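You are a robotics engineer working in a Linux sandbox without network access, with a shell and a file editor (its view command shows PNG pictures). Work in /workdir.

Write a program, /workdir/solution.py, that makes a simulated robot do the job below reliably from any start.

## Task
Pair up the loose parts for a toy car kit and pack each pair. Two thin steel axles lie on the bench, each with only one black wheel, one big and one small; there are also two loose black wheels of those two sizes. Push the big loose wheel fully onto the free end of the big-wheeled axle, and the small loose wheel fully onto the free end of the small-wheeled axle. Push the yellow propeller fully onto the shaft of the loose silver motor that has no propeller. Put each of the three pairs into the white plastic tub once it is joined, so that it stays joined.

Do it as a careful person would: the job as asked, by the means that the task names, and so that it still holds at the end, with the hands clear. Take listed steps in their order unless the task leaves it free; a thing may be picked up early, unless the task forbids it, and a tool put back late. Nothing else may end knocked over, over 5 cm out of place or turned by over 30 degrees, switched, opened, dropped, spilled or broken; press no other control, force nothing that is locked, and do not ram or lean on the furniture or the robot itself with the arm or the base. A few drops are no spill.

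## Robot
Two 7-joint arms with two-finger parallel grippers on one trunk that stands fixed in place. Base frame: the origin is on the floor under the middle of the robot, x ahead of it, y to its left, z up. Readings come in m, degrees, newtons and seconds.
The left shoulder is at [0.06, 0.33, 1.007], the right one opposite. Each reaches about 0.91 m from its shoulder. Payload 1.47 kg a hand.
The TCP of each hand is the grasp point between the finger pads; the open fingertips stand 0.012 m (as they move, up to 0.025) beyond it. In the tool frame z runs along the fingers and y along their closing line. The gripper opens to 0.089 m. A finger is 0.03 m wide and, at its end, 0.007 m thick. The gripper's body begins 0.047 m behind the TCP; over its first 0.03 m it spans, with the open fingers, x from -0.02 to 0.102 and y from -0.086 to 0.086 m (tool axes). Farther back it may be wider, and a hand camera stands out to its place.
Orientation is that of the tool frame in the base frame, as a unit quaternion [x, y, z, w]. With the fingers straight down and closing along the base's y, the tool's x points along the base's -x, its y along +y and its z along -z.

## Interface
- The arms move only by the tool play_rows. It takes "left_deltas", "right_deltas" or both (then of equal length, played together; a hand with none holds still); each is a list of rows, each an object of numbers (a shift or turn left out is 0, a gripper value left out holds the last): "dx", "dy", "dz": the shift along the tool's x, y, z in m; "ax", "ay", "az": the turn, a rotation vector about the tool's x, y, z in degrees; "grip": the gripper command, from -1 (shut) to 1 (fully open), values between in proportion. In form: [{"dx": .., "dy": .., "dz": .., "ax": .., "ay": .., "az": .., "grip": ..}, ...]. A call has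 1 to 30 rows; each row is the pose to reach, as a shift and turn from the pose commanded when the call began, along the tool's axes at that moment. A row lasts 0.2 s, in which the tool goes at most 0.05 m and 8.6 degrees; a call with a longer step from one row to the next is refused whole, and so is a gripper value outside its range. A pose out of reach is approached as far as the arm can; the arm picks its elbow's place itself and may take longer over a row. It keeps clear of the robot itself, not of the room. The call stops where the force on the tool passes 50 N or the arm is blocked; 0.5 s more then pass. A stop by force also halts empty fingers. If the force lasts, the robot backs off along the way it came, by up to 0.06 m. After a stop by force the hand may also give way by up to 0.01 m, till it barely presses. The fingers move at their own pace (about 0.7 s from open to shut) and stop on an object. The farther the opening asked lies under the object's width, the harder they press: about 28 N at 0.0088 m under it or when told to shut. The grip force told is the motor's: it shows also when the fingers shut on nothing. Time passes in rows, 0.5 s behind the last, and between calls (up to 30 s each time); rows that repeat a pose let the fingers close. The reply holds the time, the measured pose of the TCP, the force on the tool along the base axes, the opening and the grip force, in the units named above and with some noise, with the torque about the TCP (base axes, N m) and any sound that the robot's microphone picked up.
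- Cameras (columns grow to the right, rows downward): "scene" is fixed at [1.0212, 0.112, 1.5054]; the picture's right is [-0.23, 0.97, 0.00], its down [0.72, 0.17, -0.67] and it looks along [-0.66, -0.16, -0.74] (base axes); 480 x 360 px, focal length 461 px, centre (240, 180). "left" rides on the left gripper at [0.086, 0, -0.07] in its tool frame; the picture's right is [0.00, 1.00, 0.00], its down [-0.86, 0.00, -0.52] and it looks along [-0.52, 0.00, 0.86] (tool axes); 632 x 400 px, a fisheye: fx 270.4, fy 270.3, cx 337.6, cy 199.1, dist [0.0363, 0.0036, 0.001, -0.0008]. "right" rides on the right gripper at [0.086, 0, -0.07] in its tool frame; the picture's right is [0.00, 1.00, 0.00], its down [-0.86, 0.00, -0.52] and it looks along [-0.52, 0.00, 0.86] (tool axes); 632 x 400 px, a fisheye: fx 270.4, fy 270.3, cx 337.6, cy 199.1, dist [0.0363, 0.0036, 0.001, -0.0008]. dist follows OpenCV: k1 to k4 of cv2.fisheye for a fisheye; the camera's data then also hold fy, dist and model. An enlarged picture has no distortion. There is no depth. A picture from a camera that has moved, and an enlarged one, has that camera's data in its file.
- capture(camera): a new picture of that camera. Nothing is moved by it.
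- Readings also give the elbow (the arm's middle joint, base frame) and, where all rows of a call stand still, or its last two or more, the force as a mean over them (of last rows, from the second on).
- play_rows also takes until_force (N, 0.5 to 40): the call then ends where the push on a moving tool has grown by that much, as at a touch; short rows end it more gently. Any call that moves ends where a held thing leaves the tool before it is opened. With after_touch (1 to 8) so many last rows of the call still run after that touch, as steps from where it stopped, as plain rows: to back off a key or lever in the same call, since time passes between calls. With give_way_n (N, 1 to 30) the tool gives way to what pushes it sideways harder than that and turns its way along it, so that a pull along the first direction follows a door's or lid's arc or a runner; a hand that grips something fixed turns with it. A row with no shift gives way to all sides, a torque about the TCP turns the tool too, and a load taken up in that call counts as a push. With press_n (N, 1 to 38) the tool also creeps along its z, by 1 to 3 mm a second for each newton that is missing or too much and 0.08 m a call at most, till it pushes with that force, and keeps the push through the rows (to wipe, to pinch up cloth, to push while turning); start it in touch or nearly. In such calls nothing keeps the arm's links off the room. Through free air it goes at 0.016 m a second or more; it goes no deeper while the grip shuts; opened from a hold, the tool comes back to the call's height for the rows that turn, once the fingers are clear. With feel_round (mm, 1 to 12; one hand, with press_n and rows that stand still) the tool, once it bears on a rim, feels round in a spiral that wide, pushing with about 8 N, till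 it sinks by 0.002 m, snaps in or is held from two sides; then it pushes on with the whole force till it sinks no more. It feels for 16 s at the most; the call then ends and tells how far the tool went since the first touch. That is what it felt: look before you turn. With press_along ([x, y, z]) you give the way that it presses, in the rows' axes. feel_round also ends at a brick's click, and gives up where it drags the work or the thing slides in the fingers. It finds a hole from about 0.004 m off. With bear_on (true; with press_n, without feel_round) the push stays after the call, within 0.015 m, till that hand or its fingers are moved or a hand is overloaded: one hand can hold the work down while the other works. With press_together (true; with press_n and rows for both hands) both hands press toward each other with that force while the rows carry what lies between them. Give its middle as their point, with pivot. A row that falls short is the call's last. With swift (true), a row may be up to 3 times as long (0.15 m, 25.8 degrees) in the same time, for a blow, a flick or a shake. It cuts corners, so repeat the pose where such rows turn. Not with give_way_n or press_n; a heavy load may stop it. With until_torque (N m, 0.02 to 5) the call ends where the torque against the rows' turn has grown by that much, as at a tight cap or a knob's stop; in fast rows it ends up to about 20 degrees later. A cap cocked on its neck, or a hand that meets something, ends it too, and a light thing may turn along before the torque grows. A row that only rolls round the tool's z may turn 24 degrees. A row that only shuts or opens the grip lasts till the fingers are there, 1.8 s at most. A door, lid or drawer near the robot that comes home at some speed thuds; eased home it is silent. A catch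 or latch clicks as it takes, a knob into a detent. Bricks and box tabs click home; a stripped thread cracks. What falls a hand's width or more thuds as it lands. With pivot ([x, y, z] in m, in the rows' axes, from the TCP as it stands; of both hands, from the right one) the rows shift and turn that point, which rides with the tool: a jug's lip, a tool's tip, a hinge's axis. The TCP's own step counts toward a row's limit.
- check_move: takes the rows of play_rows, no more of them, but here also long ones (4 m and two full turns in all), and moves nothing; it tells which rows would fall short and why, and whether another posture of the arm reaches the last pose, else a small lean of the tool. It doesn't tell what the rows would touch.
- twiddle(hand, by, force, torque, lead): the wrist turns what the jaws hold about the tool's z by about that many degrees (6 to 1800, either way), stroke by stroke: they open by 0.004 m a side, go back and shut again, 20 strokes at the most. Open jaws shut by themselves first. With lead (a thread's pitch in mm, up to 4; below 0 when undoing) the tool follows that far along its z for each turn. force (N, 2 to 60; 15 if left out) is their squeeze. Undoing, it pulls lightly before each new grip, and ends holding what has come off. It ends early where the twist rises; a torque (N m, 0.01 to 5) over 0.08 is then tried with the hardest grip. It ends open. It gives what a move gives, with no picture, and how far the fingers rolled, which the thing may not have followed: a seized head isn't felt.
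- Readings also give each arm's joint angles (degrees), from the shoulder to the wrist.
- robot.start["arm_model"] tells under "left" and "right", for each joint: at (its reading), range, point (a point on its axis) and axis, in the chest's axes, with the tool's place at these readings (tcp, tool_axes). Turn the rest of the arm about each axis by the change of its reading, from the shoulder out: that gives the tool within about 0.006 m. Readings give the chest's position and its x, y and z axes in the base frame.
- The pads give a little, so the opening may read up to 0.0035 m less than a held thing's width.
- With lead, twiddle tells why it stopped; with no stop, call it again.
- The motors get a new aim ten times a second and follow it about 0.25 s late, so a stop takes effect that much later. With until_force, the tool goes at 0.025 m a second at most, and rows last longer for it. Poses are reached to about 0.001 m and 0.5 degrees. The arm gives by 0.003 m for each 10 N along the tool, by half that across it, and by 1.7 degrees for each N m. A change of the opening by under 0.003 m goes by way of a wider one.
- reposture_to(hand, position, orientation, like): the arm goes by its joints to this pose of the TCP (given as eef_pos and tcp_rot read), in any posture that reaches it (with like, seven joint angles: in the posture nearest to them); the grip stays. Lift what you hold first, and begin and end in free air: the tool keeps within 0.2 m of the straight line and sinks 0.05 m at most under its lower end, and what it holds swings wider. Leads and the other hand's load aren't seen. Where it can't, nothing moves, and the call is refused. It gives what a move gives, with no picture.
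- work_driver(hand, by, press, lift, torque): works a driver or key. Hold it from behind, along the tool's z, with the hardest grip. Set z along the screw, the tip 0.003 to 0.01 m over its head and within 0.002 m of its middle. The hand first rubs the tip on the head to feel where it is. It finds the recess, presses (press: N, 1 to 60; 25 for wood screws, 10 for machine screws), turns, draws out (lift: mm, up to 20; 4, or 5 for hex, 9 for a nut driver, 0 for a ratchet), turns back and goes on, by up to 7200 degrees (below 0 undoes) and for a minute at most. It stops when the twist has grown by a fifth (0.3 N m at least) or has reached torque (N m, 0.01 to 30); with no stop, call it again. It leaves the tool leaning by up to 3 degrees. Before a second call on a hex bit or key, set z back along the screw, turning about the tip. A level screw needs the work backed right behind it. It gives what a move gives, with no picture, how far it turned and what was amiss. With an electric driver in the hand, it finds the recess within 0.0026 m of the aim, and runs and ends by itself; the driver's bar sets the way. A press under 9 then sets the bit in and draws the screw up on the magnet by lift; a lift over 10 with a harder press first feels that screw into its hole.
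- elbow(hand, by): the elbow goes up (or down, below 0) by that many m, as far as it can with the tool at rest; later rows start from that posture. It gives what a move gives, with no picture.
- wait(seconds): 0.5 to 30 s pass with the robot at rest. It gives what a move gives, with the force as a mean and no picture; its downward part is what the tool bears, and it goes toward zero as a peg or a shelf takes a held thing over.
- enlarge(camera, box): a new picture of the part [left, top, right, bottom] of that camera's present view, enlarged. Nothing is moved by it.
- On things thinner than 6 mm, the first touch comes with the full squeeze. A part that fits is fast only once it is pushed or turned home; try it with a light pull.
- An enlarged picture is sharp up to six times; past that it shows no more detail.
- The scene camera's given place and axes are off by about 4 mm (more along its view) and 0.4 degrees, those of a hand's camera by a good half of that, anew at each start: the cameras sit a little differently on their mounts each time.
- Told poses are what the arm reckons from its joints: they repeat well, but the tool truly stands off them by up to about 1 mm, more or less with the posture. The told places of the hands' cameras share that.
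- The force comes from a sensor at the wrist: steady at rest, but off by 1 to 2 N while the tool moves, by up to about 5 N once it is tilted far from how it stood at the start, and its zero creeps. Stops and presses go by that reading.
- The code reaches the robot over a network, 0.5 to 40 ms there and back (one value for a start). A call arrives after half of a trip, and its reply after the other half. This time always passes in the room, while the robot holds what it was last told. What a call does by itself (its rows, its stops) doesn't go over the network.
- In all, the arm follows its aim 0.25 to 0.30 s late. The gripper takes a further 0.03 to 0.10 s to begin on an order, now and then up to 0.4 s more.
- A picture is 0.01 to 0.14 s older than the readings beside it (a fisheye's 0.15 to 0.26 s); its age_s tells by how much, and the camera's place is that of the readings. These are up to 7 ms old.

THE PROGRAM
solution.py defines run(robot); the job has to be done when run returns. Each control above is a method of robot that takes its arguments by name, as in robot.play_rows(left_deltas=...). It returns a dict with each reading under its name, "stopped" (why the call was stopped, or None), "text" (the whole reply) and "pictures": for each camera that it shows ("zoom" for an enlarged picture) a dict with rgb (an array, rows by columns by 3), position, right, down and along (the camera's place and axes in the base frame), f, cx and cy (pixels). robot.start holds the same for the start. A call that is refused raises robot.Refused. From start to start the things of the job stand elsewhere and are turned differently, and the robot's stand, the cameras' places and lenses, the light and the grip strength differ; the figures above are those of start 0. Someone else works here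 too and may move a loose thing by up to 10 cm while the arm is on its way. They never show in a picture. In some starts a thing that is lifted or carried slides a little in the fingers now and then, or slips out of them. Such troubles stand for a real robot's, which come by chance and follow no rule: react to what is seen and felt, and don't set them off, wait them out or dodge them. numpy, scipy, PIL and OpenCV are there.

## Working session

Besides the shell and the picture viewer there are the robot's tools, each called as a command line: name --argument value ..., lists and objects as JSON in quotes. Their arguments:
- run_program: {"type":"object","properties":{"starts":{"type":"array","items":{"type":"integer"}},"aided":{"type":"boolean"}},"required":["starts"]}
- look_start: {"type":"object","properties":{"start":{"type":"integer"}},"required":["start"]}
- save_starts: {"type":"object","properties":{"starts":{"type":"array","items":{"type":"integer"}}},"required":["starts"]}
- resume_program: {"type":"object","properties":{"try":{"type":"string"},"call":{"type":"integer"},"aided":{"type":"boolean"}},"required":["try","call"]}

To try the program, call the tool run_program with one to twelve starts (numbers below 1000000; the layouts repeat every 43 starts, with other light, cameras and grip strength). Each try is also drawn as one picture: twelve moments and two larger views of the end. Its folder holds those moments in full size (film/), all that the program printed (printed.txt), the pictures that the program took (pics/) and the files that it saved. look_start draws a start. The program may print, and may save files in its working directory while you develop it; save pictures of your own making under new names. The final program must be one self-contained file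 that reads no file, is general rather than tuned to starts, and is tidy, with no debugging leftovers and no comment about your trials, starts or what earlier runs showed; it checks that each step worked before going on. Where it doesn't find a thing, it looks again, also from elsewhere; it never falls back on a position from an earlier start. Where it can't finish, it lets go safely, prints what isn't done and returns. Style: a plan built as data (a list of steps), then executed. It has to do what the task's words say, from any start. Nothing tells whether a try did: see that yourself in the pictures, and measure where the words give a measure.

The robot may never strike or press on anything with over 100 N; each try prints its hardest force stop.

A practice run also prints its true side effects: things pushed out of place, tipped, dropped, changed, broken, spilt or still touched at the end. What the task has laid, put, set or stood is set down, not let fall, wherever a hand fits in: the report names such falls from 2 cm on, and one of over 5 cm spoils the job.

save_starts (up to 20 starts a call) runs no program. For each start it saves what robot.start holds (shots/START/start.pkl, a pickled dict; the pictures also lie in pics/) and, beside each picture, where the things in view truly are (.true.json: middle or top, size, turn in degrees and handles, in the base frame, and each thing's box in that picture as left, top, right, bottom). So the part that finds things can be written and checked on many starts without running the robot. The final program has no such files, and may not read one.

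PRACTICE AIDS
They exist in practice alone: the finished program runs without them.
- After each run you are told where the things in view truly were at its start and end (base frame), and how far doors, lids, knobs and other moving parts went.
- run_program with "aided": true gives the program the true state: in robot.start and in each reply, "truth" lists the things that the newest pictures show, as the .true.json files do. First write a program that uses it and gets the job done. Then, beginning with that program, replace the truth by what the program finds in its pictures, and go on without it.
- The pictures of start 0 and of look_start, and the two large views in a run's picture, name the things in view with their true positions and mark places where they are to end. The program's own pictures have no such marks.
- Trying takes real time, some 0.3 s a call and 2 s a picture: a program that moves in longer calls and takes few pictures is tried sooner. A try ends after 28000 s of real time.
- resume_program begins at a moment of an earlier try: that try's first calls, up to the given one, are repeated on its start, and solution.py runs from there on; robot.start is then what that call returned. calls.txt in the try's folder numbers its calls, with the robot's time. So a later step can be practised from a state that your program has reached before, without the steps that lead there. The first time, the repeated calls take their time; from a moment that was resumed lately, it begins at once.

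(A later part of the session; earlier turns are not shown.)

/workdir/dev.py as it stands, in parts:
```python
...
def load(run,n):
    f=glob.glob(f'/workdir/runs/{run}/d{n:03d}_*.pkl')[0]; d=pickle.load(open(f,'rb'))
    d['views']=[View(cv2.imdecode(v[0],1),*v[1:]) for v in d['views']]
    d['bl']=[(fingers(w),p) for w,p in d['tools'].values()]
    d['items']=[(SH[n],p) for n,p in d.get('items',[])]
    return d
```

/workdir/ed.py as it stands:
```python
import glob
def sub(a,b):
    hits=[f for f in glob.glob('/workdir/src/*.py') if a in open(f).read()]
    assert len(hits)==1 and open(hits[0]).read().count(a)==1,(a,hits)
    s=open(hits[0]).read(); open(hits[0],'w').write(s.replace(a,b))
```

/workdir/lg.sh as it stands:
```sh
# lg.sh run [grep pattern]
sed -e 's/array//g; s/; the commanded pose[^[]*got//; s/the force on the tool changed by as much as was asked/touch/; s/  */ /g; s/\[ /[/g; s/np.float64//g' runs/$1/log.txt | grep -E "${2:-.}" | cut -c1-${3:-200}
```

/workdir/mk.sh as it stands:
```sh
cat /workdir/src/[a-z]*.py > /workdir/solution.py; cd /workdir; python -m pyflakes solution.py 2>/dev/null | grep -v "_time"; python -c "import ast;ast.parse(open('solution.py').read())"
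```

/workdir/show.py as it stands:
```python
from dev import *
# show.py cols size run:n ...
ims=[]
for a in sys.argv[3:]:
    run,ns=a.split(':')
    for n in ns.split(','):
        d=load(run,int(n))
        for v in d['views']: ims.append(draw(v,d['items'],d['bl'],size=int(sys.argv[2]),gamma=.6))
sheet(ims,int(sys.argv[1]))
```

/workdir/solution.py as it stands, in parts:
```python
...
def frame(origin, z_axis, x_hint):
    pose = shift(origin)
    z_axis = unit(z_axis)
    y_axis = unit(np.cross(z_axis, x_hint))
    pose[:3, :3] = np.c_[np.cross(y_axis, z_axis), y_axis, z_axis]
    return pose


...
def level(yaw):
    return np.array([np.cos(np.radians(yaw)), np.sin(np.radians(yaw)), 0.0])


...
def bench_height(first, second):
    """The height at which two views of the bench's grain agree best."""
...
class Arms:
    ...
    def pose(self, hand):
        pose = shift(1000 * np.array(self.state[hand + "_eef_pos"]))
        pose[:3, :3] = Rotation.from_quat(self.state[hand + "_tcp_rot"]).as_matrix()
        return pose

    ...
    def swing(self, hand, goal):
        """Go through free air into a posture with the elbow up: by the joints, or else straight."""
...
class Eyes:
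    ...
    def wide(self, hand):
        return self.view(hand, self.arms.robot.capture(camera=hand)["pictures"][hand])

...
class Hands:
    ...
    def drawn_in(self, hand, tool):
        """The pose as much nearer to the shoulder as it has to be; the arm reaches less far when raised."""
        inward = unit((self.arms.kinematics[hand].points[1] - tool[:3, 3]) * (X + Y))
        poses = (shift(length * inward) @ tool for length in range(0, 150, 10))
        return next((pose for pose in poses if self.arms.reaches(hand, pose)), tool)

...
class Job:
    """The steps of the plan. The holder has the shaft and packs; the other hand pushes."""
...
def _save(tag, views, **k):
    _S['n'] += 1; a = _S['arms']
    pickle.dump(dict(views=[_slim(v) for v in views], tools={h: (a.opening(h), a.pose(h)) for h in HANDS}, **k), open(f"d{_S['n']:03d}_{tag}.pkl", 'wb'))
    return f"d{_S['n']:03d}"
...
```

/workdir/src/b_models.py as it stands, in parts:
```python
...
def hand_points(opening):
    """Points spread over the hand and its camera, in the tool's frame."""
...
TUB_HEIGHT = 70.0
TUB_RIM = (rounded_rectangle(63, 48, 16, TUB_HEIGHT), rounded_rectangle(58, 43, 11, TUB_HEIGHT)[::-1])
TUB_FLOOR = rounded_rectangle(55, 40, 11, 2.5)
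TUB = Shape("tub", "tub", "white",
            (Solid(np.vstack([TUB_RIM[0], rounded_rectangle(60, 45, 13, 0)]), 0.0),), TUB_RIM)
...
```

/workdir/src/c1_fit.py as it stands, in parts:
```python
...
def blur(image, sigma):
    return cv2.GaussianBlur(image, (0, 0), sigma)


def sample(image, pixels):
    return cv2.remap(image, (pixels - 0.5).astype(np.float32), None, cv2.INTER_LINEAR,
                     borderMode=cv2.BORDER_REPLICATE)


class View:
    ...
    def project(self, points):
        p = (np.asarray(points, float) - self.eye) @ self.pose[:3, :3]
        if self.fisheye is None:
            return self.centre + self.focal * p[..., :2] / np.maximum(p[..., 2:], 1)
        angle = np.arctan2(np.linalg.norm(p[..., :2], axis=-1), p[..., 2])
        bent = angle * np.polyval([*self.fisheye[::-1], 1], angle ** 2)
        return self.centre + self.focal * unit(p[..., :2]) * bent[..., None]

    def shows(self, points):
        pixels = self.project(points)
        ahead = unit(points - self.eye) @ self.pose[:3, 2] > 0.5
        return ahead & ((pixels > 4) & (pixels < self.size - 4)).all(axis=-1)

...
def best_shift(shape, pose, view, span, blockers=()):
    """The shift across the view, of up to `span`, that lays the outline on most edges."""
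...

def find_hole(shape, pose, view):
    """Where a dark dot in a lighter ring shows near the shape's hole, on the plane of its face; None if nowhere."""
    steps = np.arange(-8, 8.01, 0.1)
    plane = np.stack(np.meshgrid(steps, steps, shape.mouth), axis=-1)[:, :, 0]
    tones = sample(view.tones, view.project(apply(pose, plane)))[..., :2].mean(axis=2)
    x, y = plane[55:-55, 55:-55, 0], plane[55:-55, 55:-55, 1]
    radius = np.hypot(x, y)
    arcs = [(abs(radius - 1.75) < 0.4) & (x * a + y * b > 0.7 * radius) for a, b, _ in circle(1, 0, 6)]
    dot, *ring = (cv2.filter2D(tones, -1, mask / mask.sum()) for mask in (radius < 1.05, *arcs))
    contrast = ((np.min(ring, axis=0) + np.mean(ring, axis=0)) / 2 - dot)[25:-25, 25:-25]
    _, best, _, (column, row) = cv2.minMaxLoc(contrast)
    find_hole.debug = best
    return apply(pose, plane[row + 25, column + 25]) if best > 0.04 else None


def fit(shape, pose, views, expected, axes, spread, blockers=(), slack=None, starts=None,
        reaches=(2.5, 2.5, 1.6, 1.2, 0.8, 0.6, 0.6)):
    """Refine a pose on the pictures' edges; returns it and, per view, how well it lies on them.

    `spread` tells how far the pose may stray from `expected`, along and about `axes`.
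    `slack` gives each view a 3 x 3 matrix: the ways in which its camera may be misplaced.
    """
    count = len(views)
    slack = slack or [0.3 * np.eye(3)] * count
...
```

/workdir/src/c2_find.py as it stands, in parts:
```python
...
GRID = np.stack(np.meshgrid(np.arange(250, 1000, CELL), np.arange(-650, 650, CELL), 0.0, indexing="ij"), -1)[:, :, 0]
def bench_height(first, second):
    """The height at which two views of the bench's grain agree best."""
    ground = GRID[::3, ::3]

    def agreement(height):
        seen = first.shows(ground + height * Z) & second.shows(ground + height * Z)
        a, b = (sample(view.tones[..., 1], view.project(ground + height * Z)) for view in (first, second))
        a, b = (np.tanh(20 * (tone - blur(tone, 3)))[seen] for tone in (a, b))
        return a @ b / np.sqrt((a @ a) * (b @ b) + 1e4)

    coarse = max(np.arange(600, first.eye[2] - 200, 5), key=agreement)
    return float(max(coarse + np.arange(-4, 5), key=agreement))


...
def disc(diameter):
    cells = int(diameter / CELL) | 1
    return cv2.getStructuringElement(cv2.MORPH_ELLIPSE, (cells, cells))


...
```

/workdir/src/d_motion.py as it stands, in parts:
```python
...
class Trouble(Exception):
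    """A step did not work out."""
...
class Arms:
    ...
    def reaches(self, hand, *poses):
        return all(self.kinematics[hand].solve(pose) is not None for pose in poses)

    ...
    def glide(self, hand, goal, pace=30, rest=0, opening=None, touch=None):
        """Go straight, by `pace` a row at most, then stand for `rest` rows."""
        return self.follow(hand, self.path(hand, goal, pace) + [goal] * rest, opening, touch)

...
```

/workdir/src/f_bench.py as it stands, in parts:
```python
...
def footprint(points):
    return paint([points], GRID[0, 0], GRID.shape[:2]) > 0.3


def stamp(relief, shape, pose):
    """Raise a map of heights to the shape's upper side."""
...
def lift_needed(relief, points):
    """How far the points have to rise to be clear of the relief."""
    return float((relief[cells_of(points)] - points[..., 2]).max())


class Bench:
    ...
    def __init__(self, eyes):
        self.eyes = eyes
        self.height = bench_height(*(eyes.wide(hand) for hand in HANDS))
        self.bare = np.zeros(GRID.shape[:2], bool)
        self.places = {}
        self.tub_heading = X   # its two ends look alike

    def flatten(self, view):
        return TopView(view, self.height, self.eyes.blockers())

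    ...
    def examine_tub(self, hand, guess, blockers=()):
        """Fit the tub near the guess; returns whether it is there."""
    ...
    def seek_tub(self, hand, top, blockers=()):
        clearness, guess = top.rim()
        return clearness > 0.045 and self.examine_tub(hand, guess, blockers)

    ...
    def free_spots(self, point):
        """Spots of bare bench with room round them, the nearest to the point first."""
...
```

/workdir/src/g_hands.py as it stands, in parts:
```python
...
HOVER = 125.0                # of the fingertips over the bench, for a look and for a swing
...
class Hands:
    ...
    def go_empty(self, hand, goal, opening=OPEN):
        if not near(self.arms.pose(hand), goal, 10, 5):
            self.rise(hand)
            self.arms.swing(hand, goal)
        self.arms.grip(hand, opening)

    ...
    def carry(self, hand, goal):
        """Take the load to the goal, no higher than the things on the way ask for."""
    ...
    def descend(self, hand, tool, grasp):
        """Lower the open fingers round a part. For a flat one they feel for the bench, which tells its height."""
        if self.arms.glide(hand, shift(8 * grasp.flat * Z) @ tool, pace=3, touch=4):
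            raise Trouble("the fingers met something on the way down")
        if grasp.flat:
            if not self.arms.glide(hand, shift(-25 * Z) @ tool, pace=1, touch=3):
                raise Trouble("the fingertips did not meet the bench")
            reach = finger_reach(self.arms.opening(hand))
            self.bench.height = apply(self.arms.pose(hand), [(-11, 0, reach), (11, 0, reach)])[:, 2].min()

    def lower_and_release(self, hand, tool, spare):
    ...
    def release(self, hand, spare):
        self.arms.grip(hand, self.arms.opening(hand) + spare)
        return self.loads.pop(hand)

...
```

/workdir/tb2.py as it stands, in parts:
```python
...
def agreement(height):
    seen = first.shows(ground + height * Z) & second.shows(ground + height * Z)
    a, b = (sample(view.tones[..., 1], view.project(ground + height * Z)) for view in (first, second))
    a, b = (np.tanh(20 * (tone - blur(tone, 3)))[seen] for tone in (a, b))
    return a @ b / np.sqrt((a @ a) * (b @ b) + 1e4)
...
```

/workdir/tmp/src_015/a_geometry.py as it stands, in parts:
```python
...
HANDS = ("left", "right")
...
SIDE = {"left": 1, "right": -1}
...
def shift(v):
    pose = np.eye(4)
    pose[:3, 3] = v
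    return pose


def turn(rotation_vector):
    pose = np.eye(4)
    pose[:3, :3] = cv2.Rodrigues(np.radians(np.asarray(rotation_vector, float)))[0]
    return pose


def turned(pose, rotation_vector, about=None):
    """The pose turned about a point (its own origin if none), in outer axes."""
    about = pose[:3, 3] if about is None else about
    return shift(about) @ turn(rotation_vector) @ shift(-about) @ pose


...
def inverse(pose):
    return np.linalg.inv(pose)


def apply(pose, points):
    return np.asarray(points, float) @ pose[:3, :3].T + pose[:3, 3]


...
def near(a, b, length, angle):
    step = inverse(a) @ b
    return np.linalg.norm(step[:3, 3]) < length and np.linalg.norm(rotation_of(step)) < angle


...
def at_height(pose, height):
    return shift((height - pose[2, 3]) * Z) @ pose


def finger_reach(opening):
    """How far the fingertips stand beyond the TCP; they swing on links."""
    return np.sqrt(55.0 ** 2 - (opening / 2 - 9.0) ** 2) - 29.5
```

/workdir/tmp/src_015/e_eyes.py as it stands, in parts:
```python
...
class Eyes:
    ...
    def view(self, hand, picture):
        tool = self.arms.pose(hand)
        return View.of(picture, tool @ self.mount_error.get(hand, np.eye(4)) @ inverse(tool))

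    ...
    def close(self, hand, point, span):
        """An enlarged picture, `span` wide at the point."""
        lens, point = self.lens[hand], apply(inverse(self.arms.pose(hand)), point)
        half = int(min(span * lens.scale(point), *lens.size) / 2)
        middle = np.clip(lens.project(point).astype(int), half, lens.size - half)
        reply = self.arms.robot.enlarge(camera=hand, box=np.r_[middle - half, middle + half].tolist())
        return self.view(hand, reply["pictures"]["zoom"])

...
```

```bash
cd /workdir && for r in 021_start3 021_start15 021_start16 021_start17 021_start19; do echo $r; sh lg.sh $r 'survey|probe|press|TROUBLE|call' 170; done
```

```text
021_start3
[76] probe True [0.71 -0.14 -0.1 ] []
[83] call play_rows stopped in row 7 (left hand): touch snap
[83] probe True [0.07 -0.22 -5.15] ['snap']
[88] press True [(-0.4, -5.2), (1.7, -5.4)] ['snap']
[119] survey d015 | [0.84] [9.09 18.28 20.42]
[175] probe True [-0.23 0.48 -0.87] []
[182] call play_rows stopped in row 8 (left hand): touch snap
[182] probe True [-0.86 -0.38 -5.49] ['snap']
[187] press True [(-0.8, -5.8), (1.6, -5.6)] ['snap']
[201] survey d023 | [0.85] [8.88 17.72 21.49]
[219] survey d025 | [0.84] [9.18 18.26 20.68] | [0.77] [9.32 -17.4 18.34]
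[304] probe True [0.79 -0.2 1.97] []
[312] call play_rows stopped in row 12 (left hand): touch snap
[312] probe True [-0.25 0.15 -6.23] ['snap']
[317] press True [(-0.1, -6.1), (1.8, -6.1)] ['snap']
[332] survey d034 | [0.86] [9.21 18.02 20.51] | [0.79] [9.39 -17.95 18.17]
[350] survey d036 | [0.58] [4.49 17.06 20.61] | [0.67] [9.36 -18.93 18.09] | [0.46] [8.56 0.1 35.29]
021_start15
[79] probe True [-0.24 -0.28 -0.27] []
[86] probe True [0.03 0.09 -4.3 ] []
[88] call play_rows stopped in row 8 (left hand): touch snap
[91] press True [(-0.1, -5.1), (2.2, -5.3)] ['snap']
[123] survey d017 | [0.84] [7.8 14.44 21.72]
[178] probe True [1.42 -0.31 -1.33] []
[185] call play_rows stopped in row 7 (left hand): touch snap
[185] probe True [0.09 -0.08 -6.18] ['snap']
[191] press True [(-0.8, -5.8), (1.1, -6.0), (2.0, -6.1)] ['snap']
[205] survey d025 | [0.84] [7.52 14.07 21.43]
[222] survey d027 | [0.82] [7.76 15.06 21.85] | [0.71] [13.06 -18.05 18.94]
[308] call play_rows stopped in row 17 (left hand): touch snap
[308] probe True [-0.05 -0.16 -5.82] ['snap']
[314] press True [(-0.4, -6.0), (1.7, -5.7)] ['snap']
[327] survey d037 | [0.82] [7.66 14.85 21.65] | [0.7] [12.97 -18.63 19.03]
[345] survey d039 | [0.74] [5.43 9.59 22.34] | [0.61] [12.5 -22.22 19.22] | [0.48] [11.78 -12.63 49.56]
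021_start16
[79] probe True [0.19 -0.11 -3.2 ] []
[86] call play_rows stopped in row 7 (left hand): touch snap
[86] probe True [-0.63 -0.07 -4.57] ['snap']
[91] press True [(-0.9, -4.3), (1.7, -4.5)] ['snap']
[122] survey d016 | [0.77] [-7.19 19.22 20.95]
[176] probe True [0.22 -0.75 -1.2 ] []
[183] probe True [-0.72 -0.46 -1.37] []
[190] call play_rows stopped in row 7 (left hand): touch snap
[190] probe True [-0.3 -0.25 -6.37] ['snap']
[195] press True [(-1.2, -6.0), (2.3, -5.9)] ['snap']
[209] survey d024 | [0.74] [-6.65 20.38 21.36]
[226] survey d026 | [0.75] [-7.21 19.01 21.16] | [0.74] [-8.18 -17.88 18.2 ]
[308] call play_rows stopped in row 18 (left hand): touch snap
[308] probe True [-0.12 -0.22 -6.23] ['snap']
[313] press True [(-0.4, -6.1), (3.1, -6.4)] ['snap']
[328] survey d035 | [0.64] [-7.42 19.69 21.56] | [0.68] [-8.39 -17.16 18.7 ]
[345] survey d037 | [0.52] [-7.08 20.02 21.78] | [0.62] [-3.78 -14.11 19.75] | [0.45] [-7.53 3.57 46.07]
021_start17
[75] probe True [-0.28 -0.3 -0.76] []
[82] call play_rows stopped in row 8 (left hand): touch snap
[82] probe True [0.03 -0.35 -4.33] ['snap']
[87] press True [(-0.5, -4.2), (2.0, -4.5)] ['snap']
[119] survey d016 | [0.83] [7.51 15.46 21.48]
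[174] call play_rows stopped in row 13 (left hand): touch snap
[174] probe True [0.05 -0.14 -5.93] ['snap']
[180] press True [(-1.1, -6.1), (2.6, -5.9)] ['snap']
[194] survey d024 | [0.9] [7.08 15. 21.59]
[210] survey d026 | [0.82] [7.47 15.46 21.31] | [0.8] [6.7 -18.56 19.24]
[294] probe True [0.35 -0.01 1.24] []
[302] call play_rows stopped in row 12 (left hand): touch snap
[302] probe True [-0.13 -0.34 -6.72] ['snap']
[308] press True [(-0.3, -6.8), (1.7, -6.7)] ['snap']
[322] survey d036 | [0.86] [7.68 15.59 21.4 ] | [0.77] [6.97 -18.79 19.04]
[338] survey d038 | [0.58] [5.28 18.1 20.92] | [0.68] [6.72 -18.69 19.18] | [0.34] [18.12 3.34 41.19]
021_start19
[78] probe True [0.99 0.25 0.53] []
[85] call play_rows stopped in row 8 (left hand): touch snap
[85] probe True [-0.21 -0.39 -4.45] ['snap']
[91] press True [(-0.3, -4.3), (1.9, -4.6)] ['snap']
[130] survey d015 | [0.9] [-8.08 20.94 20.86]
[187] probe True [0.93 -0.2 -0.98] []
[194] call play_rows stopped in row 8 (left hand): touch snap
[194] probe True [0.04 0. -5.76] ['snap']
[201] press True [(-0.7, -6.0), (1.5, -5.9), (2.5, -5.8)] ['snap']
[216] survey d023 | [0.78] [-8.21 21.38 21.29]
[234] survey d025 | [0.88] [-8.09 20.99 20.92] | [0.82] [-9.06 -20.07 17.83]
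[319] probe True [0.17 0.48 0.7 ] []
[327] call play_rows stopped in row 12 (left hand): touch snap
[327] probe True [-0.46 -0.31 -7.42] ['snap']
[332] press True [(-0.7, -7.6), (2.0, -7.5)] ['snap']
[349] survey d035 | [0.65] [-8.1 21.26 21.08] | [0.87] [-8.99 -19.43 17.98]
[366] survey d037 | [0.67] [-8.05 21.21 20.56] | [0.44] [1.06 -20.97 9.67] | [0.57] [-5.86 2.11 38.27]
```

```bash
cd /workdir && python show.py 3 450 021_start3:36 021_start15:39 021_start16:37 021_start17:38 021_start19:37,25
```

```text
(no output)
```

View /workdir/tmp/m.png

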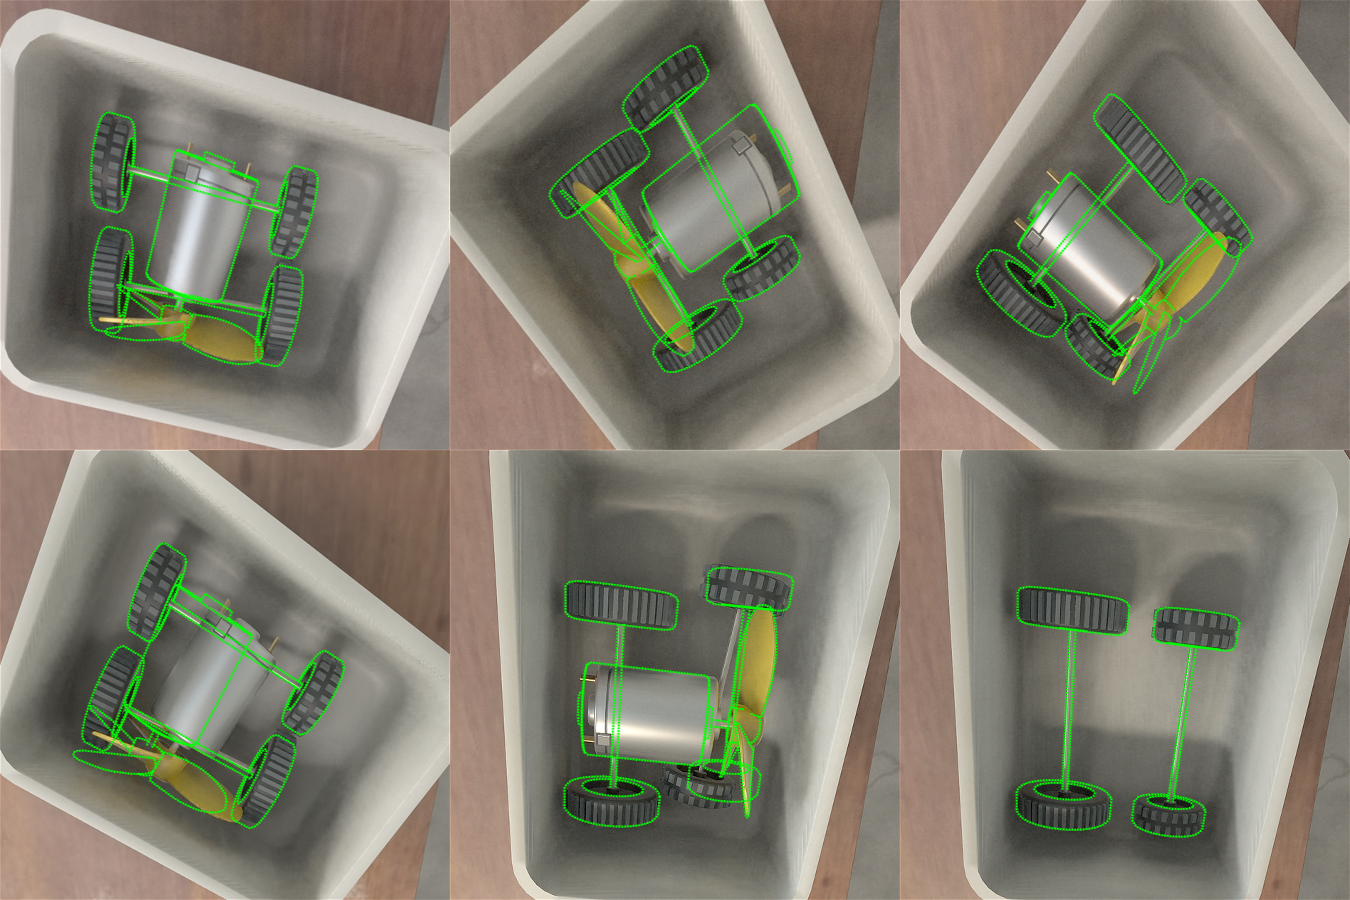

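```bash
cd /workdir && python - <<'E'
import json,glob
t={}
for f in glob.glob('shots/18/pics/*.true.json'):
    d=json.load(open(f)); d=d if isinstance(d,list) else d.get('things',d)
    for x in d: t[x['name']]=x
for n,x in t.items(): print(n,{k:v for k,v in x.items() if k in('middle','size','top')})
E
python show.py 3 400 021_start18:3,10,11,13,12,8
```

```text
big wheel set {'size': [0.036, 0.036, 0.069]}
tub for flat batteries {'size': [0.12, 0.09, 0.07]}
small wheel set {'size': [0.029, 0.029, 0.069]}
can motor {'size': [0.028, 0.028, 0.057]}
small pull-off wheel {'size': [0.029, 0.029, 0.01]}
big pull-off wheel {'size': [0.036, 0.036, 0.01]}
```

View /workdir/tmp/m.png

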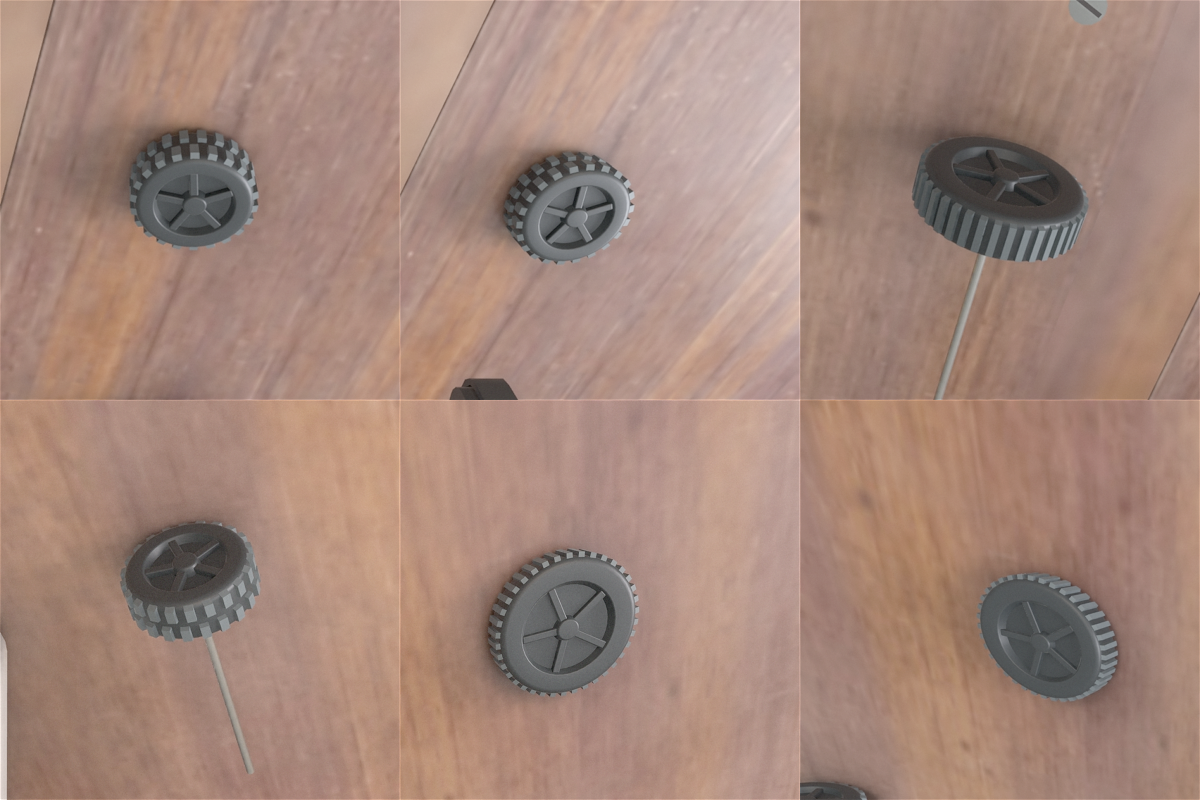

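```bash
cd /workdir && cp -r src tmp/src_021 && sh mk.sh && cat >> solution.py <<'E'

def run(robot):
    job = Job(robot)
    hand, views = "left", []
    z = job.arms.pose(hand)[2, 3]
    for ahead, out in ((500, 310), (500, 170)):
        st = frame((ahead, out, z), -Z, level(195))
        job.arms.swing(hand, job.hands.drawn_in(hand, st))
        views.append(job.eyes.wide(hand))
    _save('gauge', views)
    print(job.arms.pose(hand)[:3, 3], bench_height(*views))
E
```

```text
(no output)
```

run_program --starts '[0,18,16,24,28,32]' --aided true

```text
start 0: the program ran to its end; ended at 6 s after 8 calls; force stops 0; side effects: none; picture: runs/022_start0/film.png
truly, at the start (base frame, m): big wheel set middle [0.598, 0.1, 0.798], turned -90.0 degrees; tub for flat batteries middle [0.543, -0.204, 0.815], turned 92.0 degrees; small wheel set middle [0.648, -0.1, 0.794], turned -90.0 degrees; can motor middle [0.637, 0.22, 0.794], turned -90.0 degrees; big pull-off wheel middle [0.54, -0.02, 0.785], turned -90.0 degrees; small pull-off wheel middle [0.54, 0.2, 0.785], turned -90.0 degrees
truly, at the end (base frame, m): big wheel set middle [0.598, 0.1, 0.798], turned -90.0 degrees; tub for flat batteries middle [0.543, -0.204, 0.815], turned 92.0 degrees; small wheel set middle [0.648, -0.1, 0.794], turned -90.0 degrees; can motor middle [0.637, 0.22, 0.794], turned -90.0 degrees; small pull-off wheel middle [0.54, 0.2, 0.785], turned -90.0 degrees; big pull-off wheel middle [0.54, -0.02, 0.785], turned -90.0 degrees; yellow propeller middle [0.682, 0.005, 0.785], turned -90.0 degrees
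[ 500.2  169.5 1134.3] 784.0

start 18: the program ran to its end; ended at 5 s after 8 calls; force stops 0; side effects: none; picture: runs/022_start18/film.png
truly, at the start (base frame, m): big wheel set middle [0.648, 0.1, 0.798], turned -90.0 degrees; tub for flat batteries middle [0.696, -0.215, 0.815], turned -110.0 degrees; small wheel set middle [0.698, -0.1, 0.794], turned -90.0 degrees; can motor middle [0.687, 0.22, 0.794], turned -90.0 degrees; small pull-off wheel middle [0.59, 0.2, 0.785], turned -90.0 degrees; big pull-off wheel middle [0.59, -0.02, 0.785], turned -90.0 degrees
truly, at the end (base frame, m): big wheel set middle [0.648, 0.1, 0.798], turned -90.0 degrees; tub for flat batteries middle [0.696, -0.215, 0.815], turned -110.0 degrees; small wheel set middle [0.698, -0.1, 0.794], turned -90.0 degrees; can motor middle [0.687, 0.22, 0.794], turned -90.0 degrees; small pull-off wheel middle [0.59, 0.2, 0.785], turned -90.0 degrees; big pull-off wheel middle [0.59, -0.02, 0.785], turned -90.0 degrees; yellow propeller middle [0.732, 0.005, 0.785], turned -90.0 degrees
[ 499.9  169.9 1080.5] 769.0

start 16: the program ran to its end; ended at 6 s after 8 calls; force stops 0; side effects: none; picture: runs/022_start16/film.png
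truly, at the start (base frame, m): big wheel set middle [0.598, 0.15, 0.798], turned -90.0 degrees; tub for flat batteries middle [0.615, -0.246, 0.815], turned 138.0 degrees; small wheel set middle [0.647, -0.05, 0.794], turned -90.0 degrees; can motor middle [0.637, 0.27, 0.794], turned -90.0 degrees; small pull-off wheel middle [0.54, 0.25, 0.785], turned -90.0 degrees; big pull-off wheel middle [0.54, 0.03, 0.785], turned -90.0 degrees; yellow propeller middle [0.682, 0.055, 0.785], turned -90.0 degrees
truly, at the end (base frame, m): big wheel set middle [0.598, 0.15, 0.798], turned -90.0 degrees; tub for flat batteries middle [0.615, -0.246, 0.815], turned 138.0 degrees; small wheel set middle [0.647, -0.05, 0.794], turned -90.0 degrees; can motor middle [0.637, 0.27, 0.794], turned -90.0 degrees; small pull-off wheel middle [0.54, 0.25, 0.785], turned -90.0 degrees; big pull-off wheel middle [0.54, 0.03, 0.785], turned -90.0 degrees; yellow propeller middle [0.682, 0.055, 0.785], turned -90.0 degrees; red switch rocker middle [0.79, 0.135, 0.793], turned to -12.0 degrees (shut -12.0, open 12.0); red rocker switch middle [0.792, 0.135, 0.787], turned -75.0 degrees; battery test key middle [0.86, 0.11, 0.811], slid to -0.0 (shut 0.0, open 0.003)
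truly, parts that move: front car wheels turns from 0 (shut) to 360 (open) degrees: -0.1 at the start, -0.1 to -0.1 on the way, -0.1 at the end; red switch rocker turns from -12 (shut) to 12 (open) degrees: -12 at the start, -12 to -12 on the way, -12 at the end; pink car propeller turns from 0 (shut) to 360 (open) degrees: -0 at the start, -0 to -0 on the way, -0 at the end; rear car wheels turns from 0 (shut) to 360 (open) degrees: -0.1 at the start, -0.1 to -0.1 on the way, -0.1 at the end; battery test key slides from 0 (shut) to 3 (open) mm: -0 at the start, -0 to -0 on the way, -0 at the end
[ 500.6  170.3 1063.1] 786.0

start 24: the program ran to its end; ended at 6 s after 8 calls; force stops 0; side effects: none; picture: runs/022_start24/film.png
truly, at the start (base frame, m): big wheel set middle [0.598, 0.05, 0.798], turned -90.0 degrees; tub for flat batteries middle [0.668, -0.288, 0.815], turned 87.0 degrees; small wheel set middle [0.647, -0.15, 0.794], turned -90.0 degrees; can motor middle [0.637, 0.17, 0.794], turned -90.0 degrees; small pull-off wheel middle [0.54, 0.15, 0.785], turned -90.0 degrees; big pull-off wheel middle [0.54, -0.07, 0.785], turned -90.0 degrees
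truly, at the end (base frame, m): big wheel set middle [0.598, 0.05, 0.798], turned -90.0 degrees; tub for flat batteries middle [0.668, -0.288, 0.815], turned 87.0 degrees; small wheel set middle [0.647, -0.15, 0.794], turned -90.0 degrees; can motor middle [0.637, 0.17, 0.794], turned -90.0 degrees; small pull-off wheel middle [0.54, 0.15, 0.785], turned -90.0 degrees; big pull-off wheel middle [0.54, -0.07, 0.785], turned -90.0 degrees
[ 499.7  170.6 1148.9] 779.0

start 28: the program ran to its end; ended at 6 s after 8 calls; force stops 0; side effects: none; picture: runs/022_start28/film.png
truly, at the start (base frame, m): big wheel set middle [0.548, 0.1, 0.798], turned -90.0 degrees; tub for flat batteries middle [0.498, -0.277, 0.815], turned -85.0 degrees; small wheel set middle [0.597, -0.1, 0.794], turned -90.0 degrees; can motor middle [0.587, 0.22, 0.794], turned -90.0 degrees; big pull-off wheel middle [0.49, -0.02, 0.785], turned -90.0 degrees; small pull-off wheel middle [0.49, 0.2, 0.785], turned -90.0 degrees; yellow propeller middle [0.632, 0.005, 0.785], turned -90.0 degrees; kitchen scale tare button middle [0.729, -0.29, 0.799], slid to -0.0 (shut 0.0, open 0.002)
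truly, at the end (base frame, m): big wheel set middle [0.548, 0.1, 0.798], turned -90.0 degrees; tub for flat batteries middle [0.498, -0.277, 0.815], turned -85.0 degrees; small wheel set middle [0.597, -0.1, 0.794], turned -90.0 degrees; can motor middle [0.587, 0.22, 0.794], turned -90.0 degrees; big pull-off wheel middle [0.49, -0.02, 0.785], turned -90.0 degrees; small pull-off wheel middle [0.49, 0.2, 0.785], turned -90.0 degrees; yellow propeller middle [0.632, 0.005, 0.785], turned -90.0 degrees; red rocker switch middle [0.742, 0.085, 0.787], turned -75.0 degrees; kitchen scale tare button middle [0.729, -0.29, 0.799], slid to -0.0 (shut 0.0, open 0.002); battery test key middle [0.81, 0.06, 0.811], slid to -0.0 (shut 0.0, open 0.003); fan car middle [0.774, 0.367, 0.82], turned -139.0 degrees; pink car propeller middle [0.81, 0.341, 0.831], turned to -0.0 degrees (shut 0.0, open 360.0)
truly, parts that move: kitchen scale tare button slides from 0 (shut) to 2 (open) mm: -0 at the start, -0 to -0 on the way, -0 at the end; front car wheels turns from 0 (shut) to 360 (open) degrees: -0.1 at the start, -0.1 to -0.1 on the way, -0.1 at the end; pink car propeller turns from 0 (shut) to 360 (open) degrees: -0 at the start, -0 to -0 on the way, -0 at the end; rear car wheels turns from 0 (shut) to 360 (open) degrees: -0.1 at the start, -0.1 to -0.1 on the way, -0.1 at the end; red switch rocker turns from -12 (shut) to 12 (open) degrees: -12 at the start, -12 to -12 on the way, -12 at the end; battery test key slides from 0 (shut) to 3 (open) mm: -0 at the start, -0 to -0 on the way, -0 at the end
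[ 499.8  171.6 1106.3] 785.0

start 32: the program ran to its end; ended at 6 s after 8 calls; force stops 0; side effects: none; picture: runs/022_start32/film.png
truly, at the start (base frame, m): big wheel set middle [0.598, 0.1, 0.798], turned -90.0 degrees; tub for flat batteries middle [0.638, -0.289, 0.815], turned 131.0 degrees; small wheel set middle [0.647, -0.1, 0.794], turned -90.0 degrees; can motor middle [0.637, 0.22, 0.794], turned -90.0 degrees; small pull-off wheel middle [0.54, 0.2, 0.785], turned -90.0 degrees; big pull-off wheel middle [0.54, -0.02, 0.785], turned -90.0 degrees; yellow propeller middle [0.682, 0.005, 0.785], turned -90.0 degrees
truly, at the end (base frame, m): big wheel set middle [0.598, 0.1, 0.798], turned -90.0 degrees; tub for flat batteries middle [0.638, -0.289, 0.815], turned 131.0 degrees; small wheel set middle [0.647, -0.1, 0.794], turned -90.0 degrees; can motor middle [0.637, 0.22, 0.794], turned -90.0 degrees; small pull-off wheel middle [0.54, 0.2, 0.785], turned -90.0 degrees; big pull-off wheel middle [0.54, -0.02, 0.785], turned -90.0 degrees; yellow propeller middle [0.682, 0.005, 0.785], turned -90.0 degrees; red rocker switch middle [0.792, 0.085, 0.787], turned -75.0 degrees
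truly, parts that move: front car wheels turns from 0 (shut) to 360 (open) degrees: -0.1 at the start, -0.1 to -0.1 on the way, -0.1 at the end; pink car propeller turns from 0 (shut) to 360 (open) degrees: -0 at the start, -0 to -0 on the way, -0 at the end; rear car wheels turns from 0 (shut) to 360 (open) degrees: -0.1 at the start, -0.1 to -0.1 on the way, -0.1 at the end; red switch rocker turns from -12 (shut) to 12 (open) degrees: -12 at the start, -12 to -12 on the way, -12 at the end
[ 500.3  171.3 1082.1] 768.0
```

```bash
cd /workdir && cat > tb4.py <<'E'
from dev import *
ground = GRID[::2, ::2]
for run in sorted(glob.glob('runs/022_*')):
    views=load(run[5:],1)['views']
    def agreement(height):
        points = ground + height * Z
        seen = views[0].shows(points) & views[1].shows(points)
        a, b = (sample(view.tones[..., 1], view.project(points)) for view in views)
        a, b = (np.tanh(20 * (tone - cv2.blur(tone, (9, 1))))[seen] for tone in (a, b))
        return a @ b / np.sqrt((a @ a) * (b @ b) + 1e4)
    hs=np.arange(600,min(v.eye[2] for v in views)-200,3); ag=np.array([agreement(h) for h in hs])
    k=ag.argmax(); print(run,hs[k], ag[k], ag[abs(hs-hs[k])>35].max())
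E
python tb4.py
```

```text
runs/022_start0 786.0 0.5406448 0.05298916
runs/022_start16 786.0 0.43597114 0.039052956
runs/022_start18 768.0 0.4513385 0.037939657
runs/022_start24 780.0 0.5253089 0.05152983
runs/022_start28 786.0 0.46197155 0.05344501
runs/022_start32 768.0 0.4323625 0.040963404
```

```bash
cd /workdir && sed -i 's/^        views.append(job.eyes.wide(hand))$/        job.arms.call("wait", seconds=0.6)\n&/' solution.py && tail -12 solution.py
```

```text
def run(robot):
    job = Job(robot)
    hand, views = "left", []
    z = job.arms.pose(hand)[2, 3]
    for ahead, out in ((500, 310), (500, 170)):
        st = frame((ahead, out, z), -Z, level(195))
        job.arms.swing(hand, job.hands.drawn_in(hand, st))
        job.arms.call("wait", seconds=0.6)
        views.append(job.eyes.wide(hand))
    _save('gauge', views)
    print(job.arms.pose(hand)[:3, 3], bench_height(*views))
```

run_program --starts '[18,32,0]' --aided true

```text
start 18: the program ran to its end; ended at 7 s after 10 calls; force stops 0; side effects: none; picture: runs/023_start18/film.png
truly, at the start (base frame, m): big wheel set middle [0.648, 0.1, 0.798], turned -90.0 degrees; tub for flat batteries middle [0.696, -0.215, 0.815], turned -110.0 degrees; small wheel set middle [0.698, -0.1, 0.794], turned -90.0 degrees; can motor middle [0.687, 0.22, 0.794], turned -90.0 degrees; small pull-off wheel middle [0.59, 0.2, 0.785], turned -90.0 degrees; big pull-off wheel middle [0.59, -0.02, 0.785], turned -90.0 degrees
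truly, at the end (base frame, m): big wheel set middle [0.648, 0.1, 0.798], turned -90.0 degrees; tub for flat batteries middle [0.696, -0.215, 0.815], turned -110.0 degrees; small wheel set middle [0.698, -0.1, 0.794], turned -90.0 degrees; can motor middle [0.687, 0.22, 0.794], turned -90.0 degrees; small pull-off wheel middle [0.59, 0.2, 0.785], turned -90.0 degrees; big pull-off wheel middle [0.59, -0.02, 0.785], turned -90.0 degrees; yellow propeller middle [0.732, 0.005, 0.785], turned -90.0 degrees
[ 499.8  169.9 1080.6] 780.0

start 32: the program ran to its end; ended at 8 s after 10 calls; force stops 0; side effects: none; picture: runs/023_start32/film.png
truly, at the start (base frame, m): big wheel set middle [0.598, 0.1, 0.798], turned -90.0 degrees; tub for flat batteries middle [0.638, -0.289, 0.815], turned 131.0 degrees; small wheel set middle [0.647, -0.1, 0.794], turned -90.0 degrees; can motor middle [0.637, 0.22, 0.794], turned -90.0 degrees; small pull-off wheel middle [0.54, 0.2, 0.785], turned -90.0 degrees; big pull-off wheel middle [0.54, -0.02, 0.785], turned -90.0 degrees; yellow propeller middle [0.682, 0.005, 0.785], turned -90.0 degrees
truly, at the end (base frame, m): big wheel set middle [0.598, 0.1, 0.798], turned -90.0 degrees; tub for flat batteries middle [0.638, -0.289, 0.815], turned 131.0 degrees; small wheel set middle [0.647, -0.1, 0.794], turned -90.0 degrees; can motor middle [0.637, 0.22, 0.794], turned -90.0 degrees; small pull-off wheel middle [0.54, 0.2, 0.785], turned -90.0 degrees; big pull-off wheel middle [0.54, -0.02, 0.785], turned -90.0 degrees; yellow propeller middle [0.682, 0.005, 0.785], turned -90.0 degrees; red rocker switch middle [0.792, 0.085, 0.787], turned -75.0 degrees
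truly, parts that move: front car wheels turns from 0 (shut) to 360 (open) degrees: -0.1 at the start, -0.1 to -0.1 on the way, -0.1 at the end; pink car propeller turns from 0 (shut) to 360 (open) degrees: -0 at the start, -0 to -0 on the way, -0 at the end; rear car wheels turns from 0 (shut) to 360 (open) degrees: -0.1 at the start, -0.1 to -0.1 on the way, -0.1 at the end; red switch rocker turns from -12 (shut) to 12 (open) degrees: -12 at the start, -12 to -12 on the way, -12 at the end
[ 500.1  171.4 1082.1] 773.0

start 0: the program ran to its end; ended at 9 s after 10 calls; force stops 0; side effects: none; picture: runs/023_start0/film.png
truly, at the start (base frame, m): big wheel set middle [0.598, 0.1, 0.798], turned -90.0 degrees; tub for flat batteries middle [0.543, -0.204, 0.815], turned 92.0 degrees; small wheel set middle [0.648, -0.1, 0.794], turned -90.0 degrees; can motor middle [0.637, 0.22, 0.794], turned -90.0 degrees; big pull-off wheel middle [0.54, -0.02, 0.785], turned -90.0 degrees; small pull-off wheel middle [0.54, 0.2, 0.785], turned -90.0 degrees
truly, at the end (base frame, m): big wheel set middle [0.598, 0.1, 0.798], turned -90.0 degrees; tub for flat batteries middle [0.543, -0.204, 0.815], turned 92.0 degrees; small wheel set middle [0.648, -0.1, 0.794], turned -90.0 degrees; can motor middle [0.637, 0.22, 0.794], turned -90.0 degrees; small pull-off wheel middle [0.54, 0.2, 0.785], turned -90.0 degrees; big pull-off wheel middle [0.54, -0.02, 0.785], turned -90.0 degrees; yellow propeller middle [0.682, 0.005, 0.785], turned -90.0 degrees
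[ 499.8  170.9 1134.2] 791.0
```

```bash
cd /workdir && cat > e1.py <<'E'
from ed import sub
import re
# --- bench height
s=open('src/c1_fit.py').read()
a=s.index('def find_hole'); b=s.index('def fit(')
open('tmp/find_hole.py','w').write(s[a:b]); open('src/c1_fit.py','w').write(s[:a]+s[b:])
sub('''    """The height at which two views of the bench's grain agree best."""
    ground = GRID[::3, ::3]
''','''    """The height at which two views of the bench's grain, side by side, agree; None if they do nowhere."""
    ground = GRID[::2, ::2]
''')
sub("np.tanh(20 * (tone - blur(tone, 3)))[seen]","np.tanh(20 * (tone - cv2.blur(tone, (9, 1))))[seen]")
sub('''    coarse = max(np.arange(600, first.eye[2] - 200, 5), key=agreement)
    return float(max(coarse + np.arange(-4, 5), key=agreement))
''','''    height = max(np.arange(600, first.eye[2] - 200, 3), key=agreement)
    return float(height) if agreement(height) > 0.15 else None
''')
sub("        self.height = bench_height(*(eyes.wide(hand) for hand in HANDS))\n","        self.height = None\n")
sub('''        """Lower the open fingers round a part. For a flat one they feel for the bench, which tells its height."""
''','''        """Lower the open fingers round a part, for a flat one right down to the bench."""
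''')
sub('''        if grasp.flat:
            if not self.arms.glide(hand, shift(-25 * Z) @ tool, pace=1, touch=3):
                raise Trouble("the fingertips did not meet the bench")
            reach = finger_reach(self.arms.opening(hand))
            self.bench.height = apply(self.arms.pose(hand), [(-11, 0, reach), (11, 0, reach)])[:, 2].min()
''','''        if grasp.flat and self.feel_height(hand, tool) > self.bench.height + 3:
            raise Trouble("the fingers came down on something")

    def feel_height(self, hand, tool):
        """Sink through the tool's pose till the fingertips touch; returns their height."""
        if not self.arms.glide(hand, shift(-35 * Z) @ tool, pace=1, touch=3):
            raise Trouble("the fingertips did not meet the bench")
        reach = finger_reach(self.arms.opening(hand))
        return apply(self.arms.pose(hand), [(-11, 0, reach), (11, 0, reach)])[:, 2].min()

    def touch_bench(self, hand):
        """Feel for the bench's true height, on a free spot below the hand."""
        here, opening = self.arms.pose(hand), 30
        for spot in self.bench.free_spots(here[:3, 3]):
            tool = frame(spot + (self.bench.height + finger_reach(opening)) * Z, -Z, here[:3, 0])
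            if self.arms.reaches(hand, tool, shift(HOVER * Z) @ tool):
                self.go_empty(hand, shift(HOVER * Z) @ tool, opening)
                self.arms.glide(hand, shift(30 * Z) @ tool, pace=12)
                self.bench.height = self.feel_height(hand, tool)
                return
        raise Trouble("no bare spot shows on the bench")
''')
E
python e1.py
cat > src/h2_pack.py <<'E'
# ------------------------------------------------------------------- packing

BERTHS = (18, -20, 0)   # wished-for places across the tub; the motor lies over the two axles
LET_GO = 4.0            # how far the fingers open in the tub; much wider, they would wedge between two wheels


class Packer:
    """Lays the joined pairs into the tub."""

    def __init__(self, hands):
        self.hands, self.arms, self.eyes, self.bench = hands, hands.arms, hands.eyes, hands.bench
        self.contents = {}   # poses in the tub's frame

    def relief(self):
        tub = self.bench.places[TUB]
        relief = np.full(GRID.shape[:2], self.bench.height + TUB_HEIGHT, np.float32)
        relief[footprint(apply(tub, TUB_RIM[1]))] = self.bench.height + TUB_HEIGHT / 2
        relief[footprint(apply(tub, TUB_FLOOR))] = self.bench.height + TUB_FLOOR[0, 2]
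        relief = cv2.dilate(relief, disc(6))
        for shape, pose in self.contents.items():
            stamp(relief, shape, tub @ pose)
        return relief

    def berth(self, hand):
        """The tool's pose that brings the load deepest into the tub, and how much deeper the hand could go."""
        load, relief = self.hands.loads[hand], self.relief()
        widened = cv2.dilate(relief, disc(6))
        middle, bulk = apply(load.pose, load.shape.middle), self.hands.bulk(hand)
        open_hand = hand_points(round(load.grasp.width + LET_GO))
        along = [apply(pose, shape.middle)[0] for shape, pose in self.contents.items()]
        wish = np.array([np.mean(along or 0), BERTHS[len(along)]])
        options = []
        for sense, lean in itertools.product((1, -1), (0, 5, -5, 10, -10)):
            centred = frame(np.zeros(3), -Z, sense * Y) @ turn(lean * X) @ shift(-middle)
            for spot in itertools.product(range(-16, 17, 2), range(-22, 23, 2)):
                tool = self.bench.places[TUB] @ shift((*spot, 0)) @ centred
                lowest = lift_needed(widened, apply(tool, open_hand))
                lift = max(lowest, lift_needed(relief, apply(tool, bulk)))
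                cost = lift + 0.2 * np.abs(spot - wish).sum() + 0.2 * abs(lean) - tool[0, 0]
                options.append((cost, shift(lift * Z) @ tool, lift - lowest))
        barred = []
        for _, tool, spare in sorted(options, key=lambda option: option[0]):
            if not any(near(tool, other, 25, 3) for other in barred):
                if self.arms.reaches(hand, tool, self.above(tool)):
                    return tool, spare
                barred.append(tool)
        raise Trouble("the tub is out of reach")

    def above(self, tool):
        return at_height(tool, self.bench.height + TUB_HEIGHT + 68)

    def locate(self, shape, view, blockers):
        """Find a pair in the tub, where it may have settled, rolled or turned; returns whether it shows whole."""
        tub = self.bench.places[TUB]
        laid, fits = tub @ self.contents[shape], []
        rolls = (0, 30, -30, 60) if shape.kind == "motor" else (0,)
        for yaw, sunk, roll in itertools.product(sorted(range(-90, 90, 12), key=abs), (2, 12), rolls):
            guess = shift(-sunk * Z) @ turned(laid, yaw * Z, apply(laid, shape.middle)) @ turn(roll * Z)
            guess = shift(best_shift(shape, guess, view, 30, blockers)) @ guess
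            fits.append(fit(shape, guess, [view], guess, np.eye(4), (10, 10, 3, 10, 10, 10), blockers))
            if fits[-1][1][0] > 0.55:
                break
        pose, support = max(fits, key=lambda result: result[1][0])
        self.debug.append((shape, pose, support, laid, len(fits)))
        if support[0] > 0.42:
            self.contents[shape] = inverse(tub) @ pose
        return support[0] > 0.42

    def survey(self, hand):
        """Look into the tub; returns the pairs that show there in one piece."""
        bench, found = self.bench, []
        held = [self.hands.held(hand)] if hand in self.hands.loads else []
        if not (bench.examine_tub(hand, bench.places.pop(TUB), held)
                or bench.seek_tub(hand, bench.flatten(self.eyes.wide(hand)), held)):
            raise Trouble("the tub is no longer where it was")
        tub, blockers = bench.places[TUB], self.eyes.blockers() + held
        view = self.eyes.close(hand, apply(tub, 20 * Z), 140) if self.contents else None
        self.debug = [view]
        for shape in reversed(list(self.contents)):
            if self.locate(shape, view, blockers):
                found.append(shape)
                blockers.append((shape, tub @ self.contents[shape]))
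        return found

    def enter(self, hand):
        """Bring the load down to just over its berth; returns the lowest pose that the tool may sink to."""
        for _ in range(3):
            self.hands.carry(hand, self.above(self.berth(hand)[0]))
            self.survey(hand)
            tool, spare = self.berth(hand)
            self.hands.carry(hand, self.above(tool))
            if not self.arms.glide(hand, shift(16 * Z) @ tool, pace=4, touch=3):
                return shift(-min(spare, 8) * Z) @ tool
        raise Trouble("the hand met something on the way into the tub")

    def lay_in(self, hand):
        """Set the load down in the tub, and note where to look for it even if it leaves the fingers too soon."""
        load, tub = self.hands.loads[hand], self.bench.places[TUB]
        laid = inverse(tub) @ self.berth(hand)[0] @ load.pose
        try:
            self.arms.glide(hand, self.enter(hand), pace=1.2, touch=2.5)
            laid = inverse(self.bench.places[TUB]) @ self.arms.pose(hand) @ load.pose
        except Trouble:
            if self.arms.opening(hand) > 1:
                raise
            self.bench.places.setdefault(TUB, tub)
        self.hands.release(hand, LET_GO)
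        self.contents[load.shape] = laid
        self.debug = self.arms.pose(hand), laid
        self.arms.glide(hand, self.above(self.arms.pose(hand)), pace=8)

    def check(self, hand, shape):
        """Look into the tub from one side and, if need be, from the other."""
        for side in (X, -X):
            over = frame(apply(self.bench.places[TUB], 165 * Z) - 60 * side, -Z, side + 0.3 * SIDE[hand] * side[0] * Y)
            self.hands.go_empty(hand, self.hands.drawn_in(hand, over))
            if shape in self.survey(hand):
                return
        del self.contents[shape]
        raise Trouble(f"the {shape.name} does not show in the tub")


E
```

```text
(no output)
```

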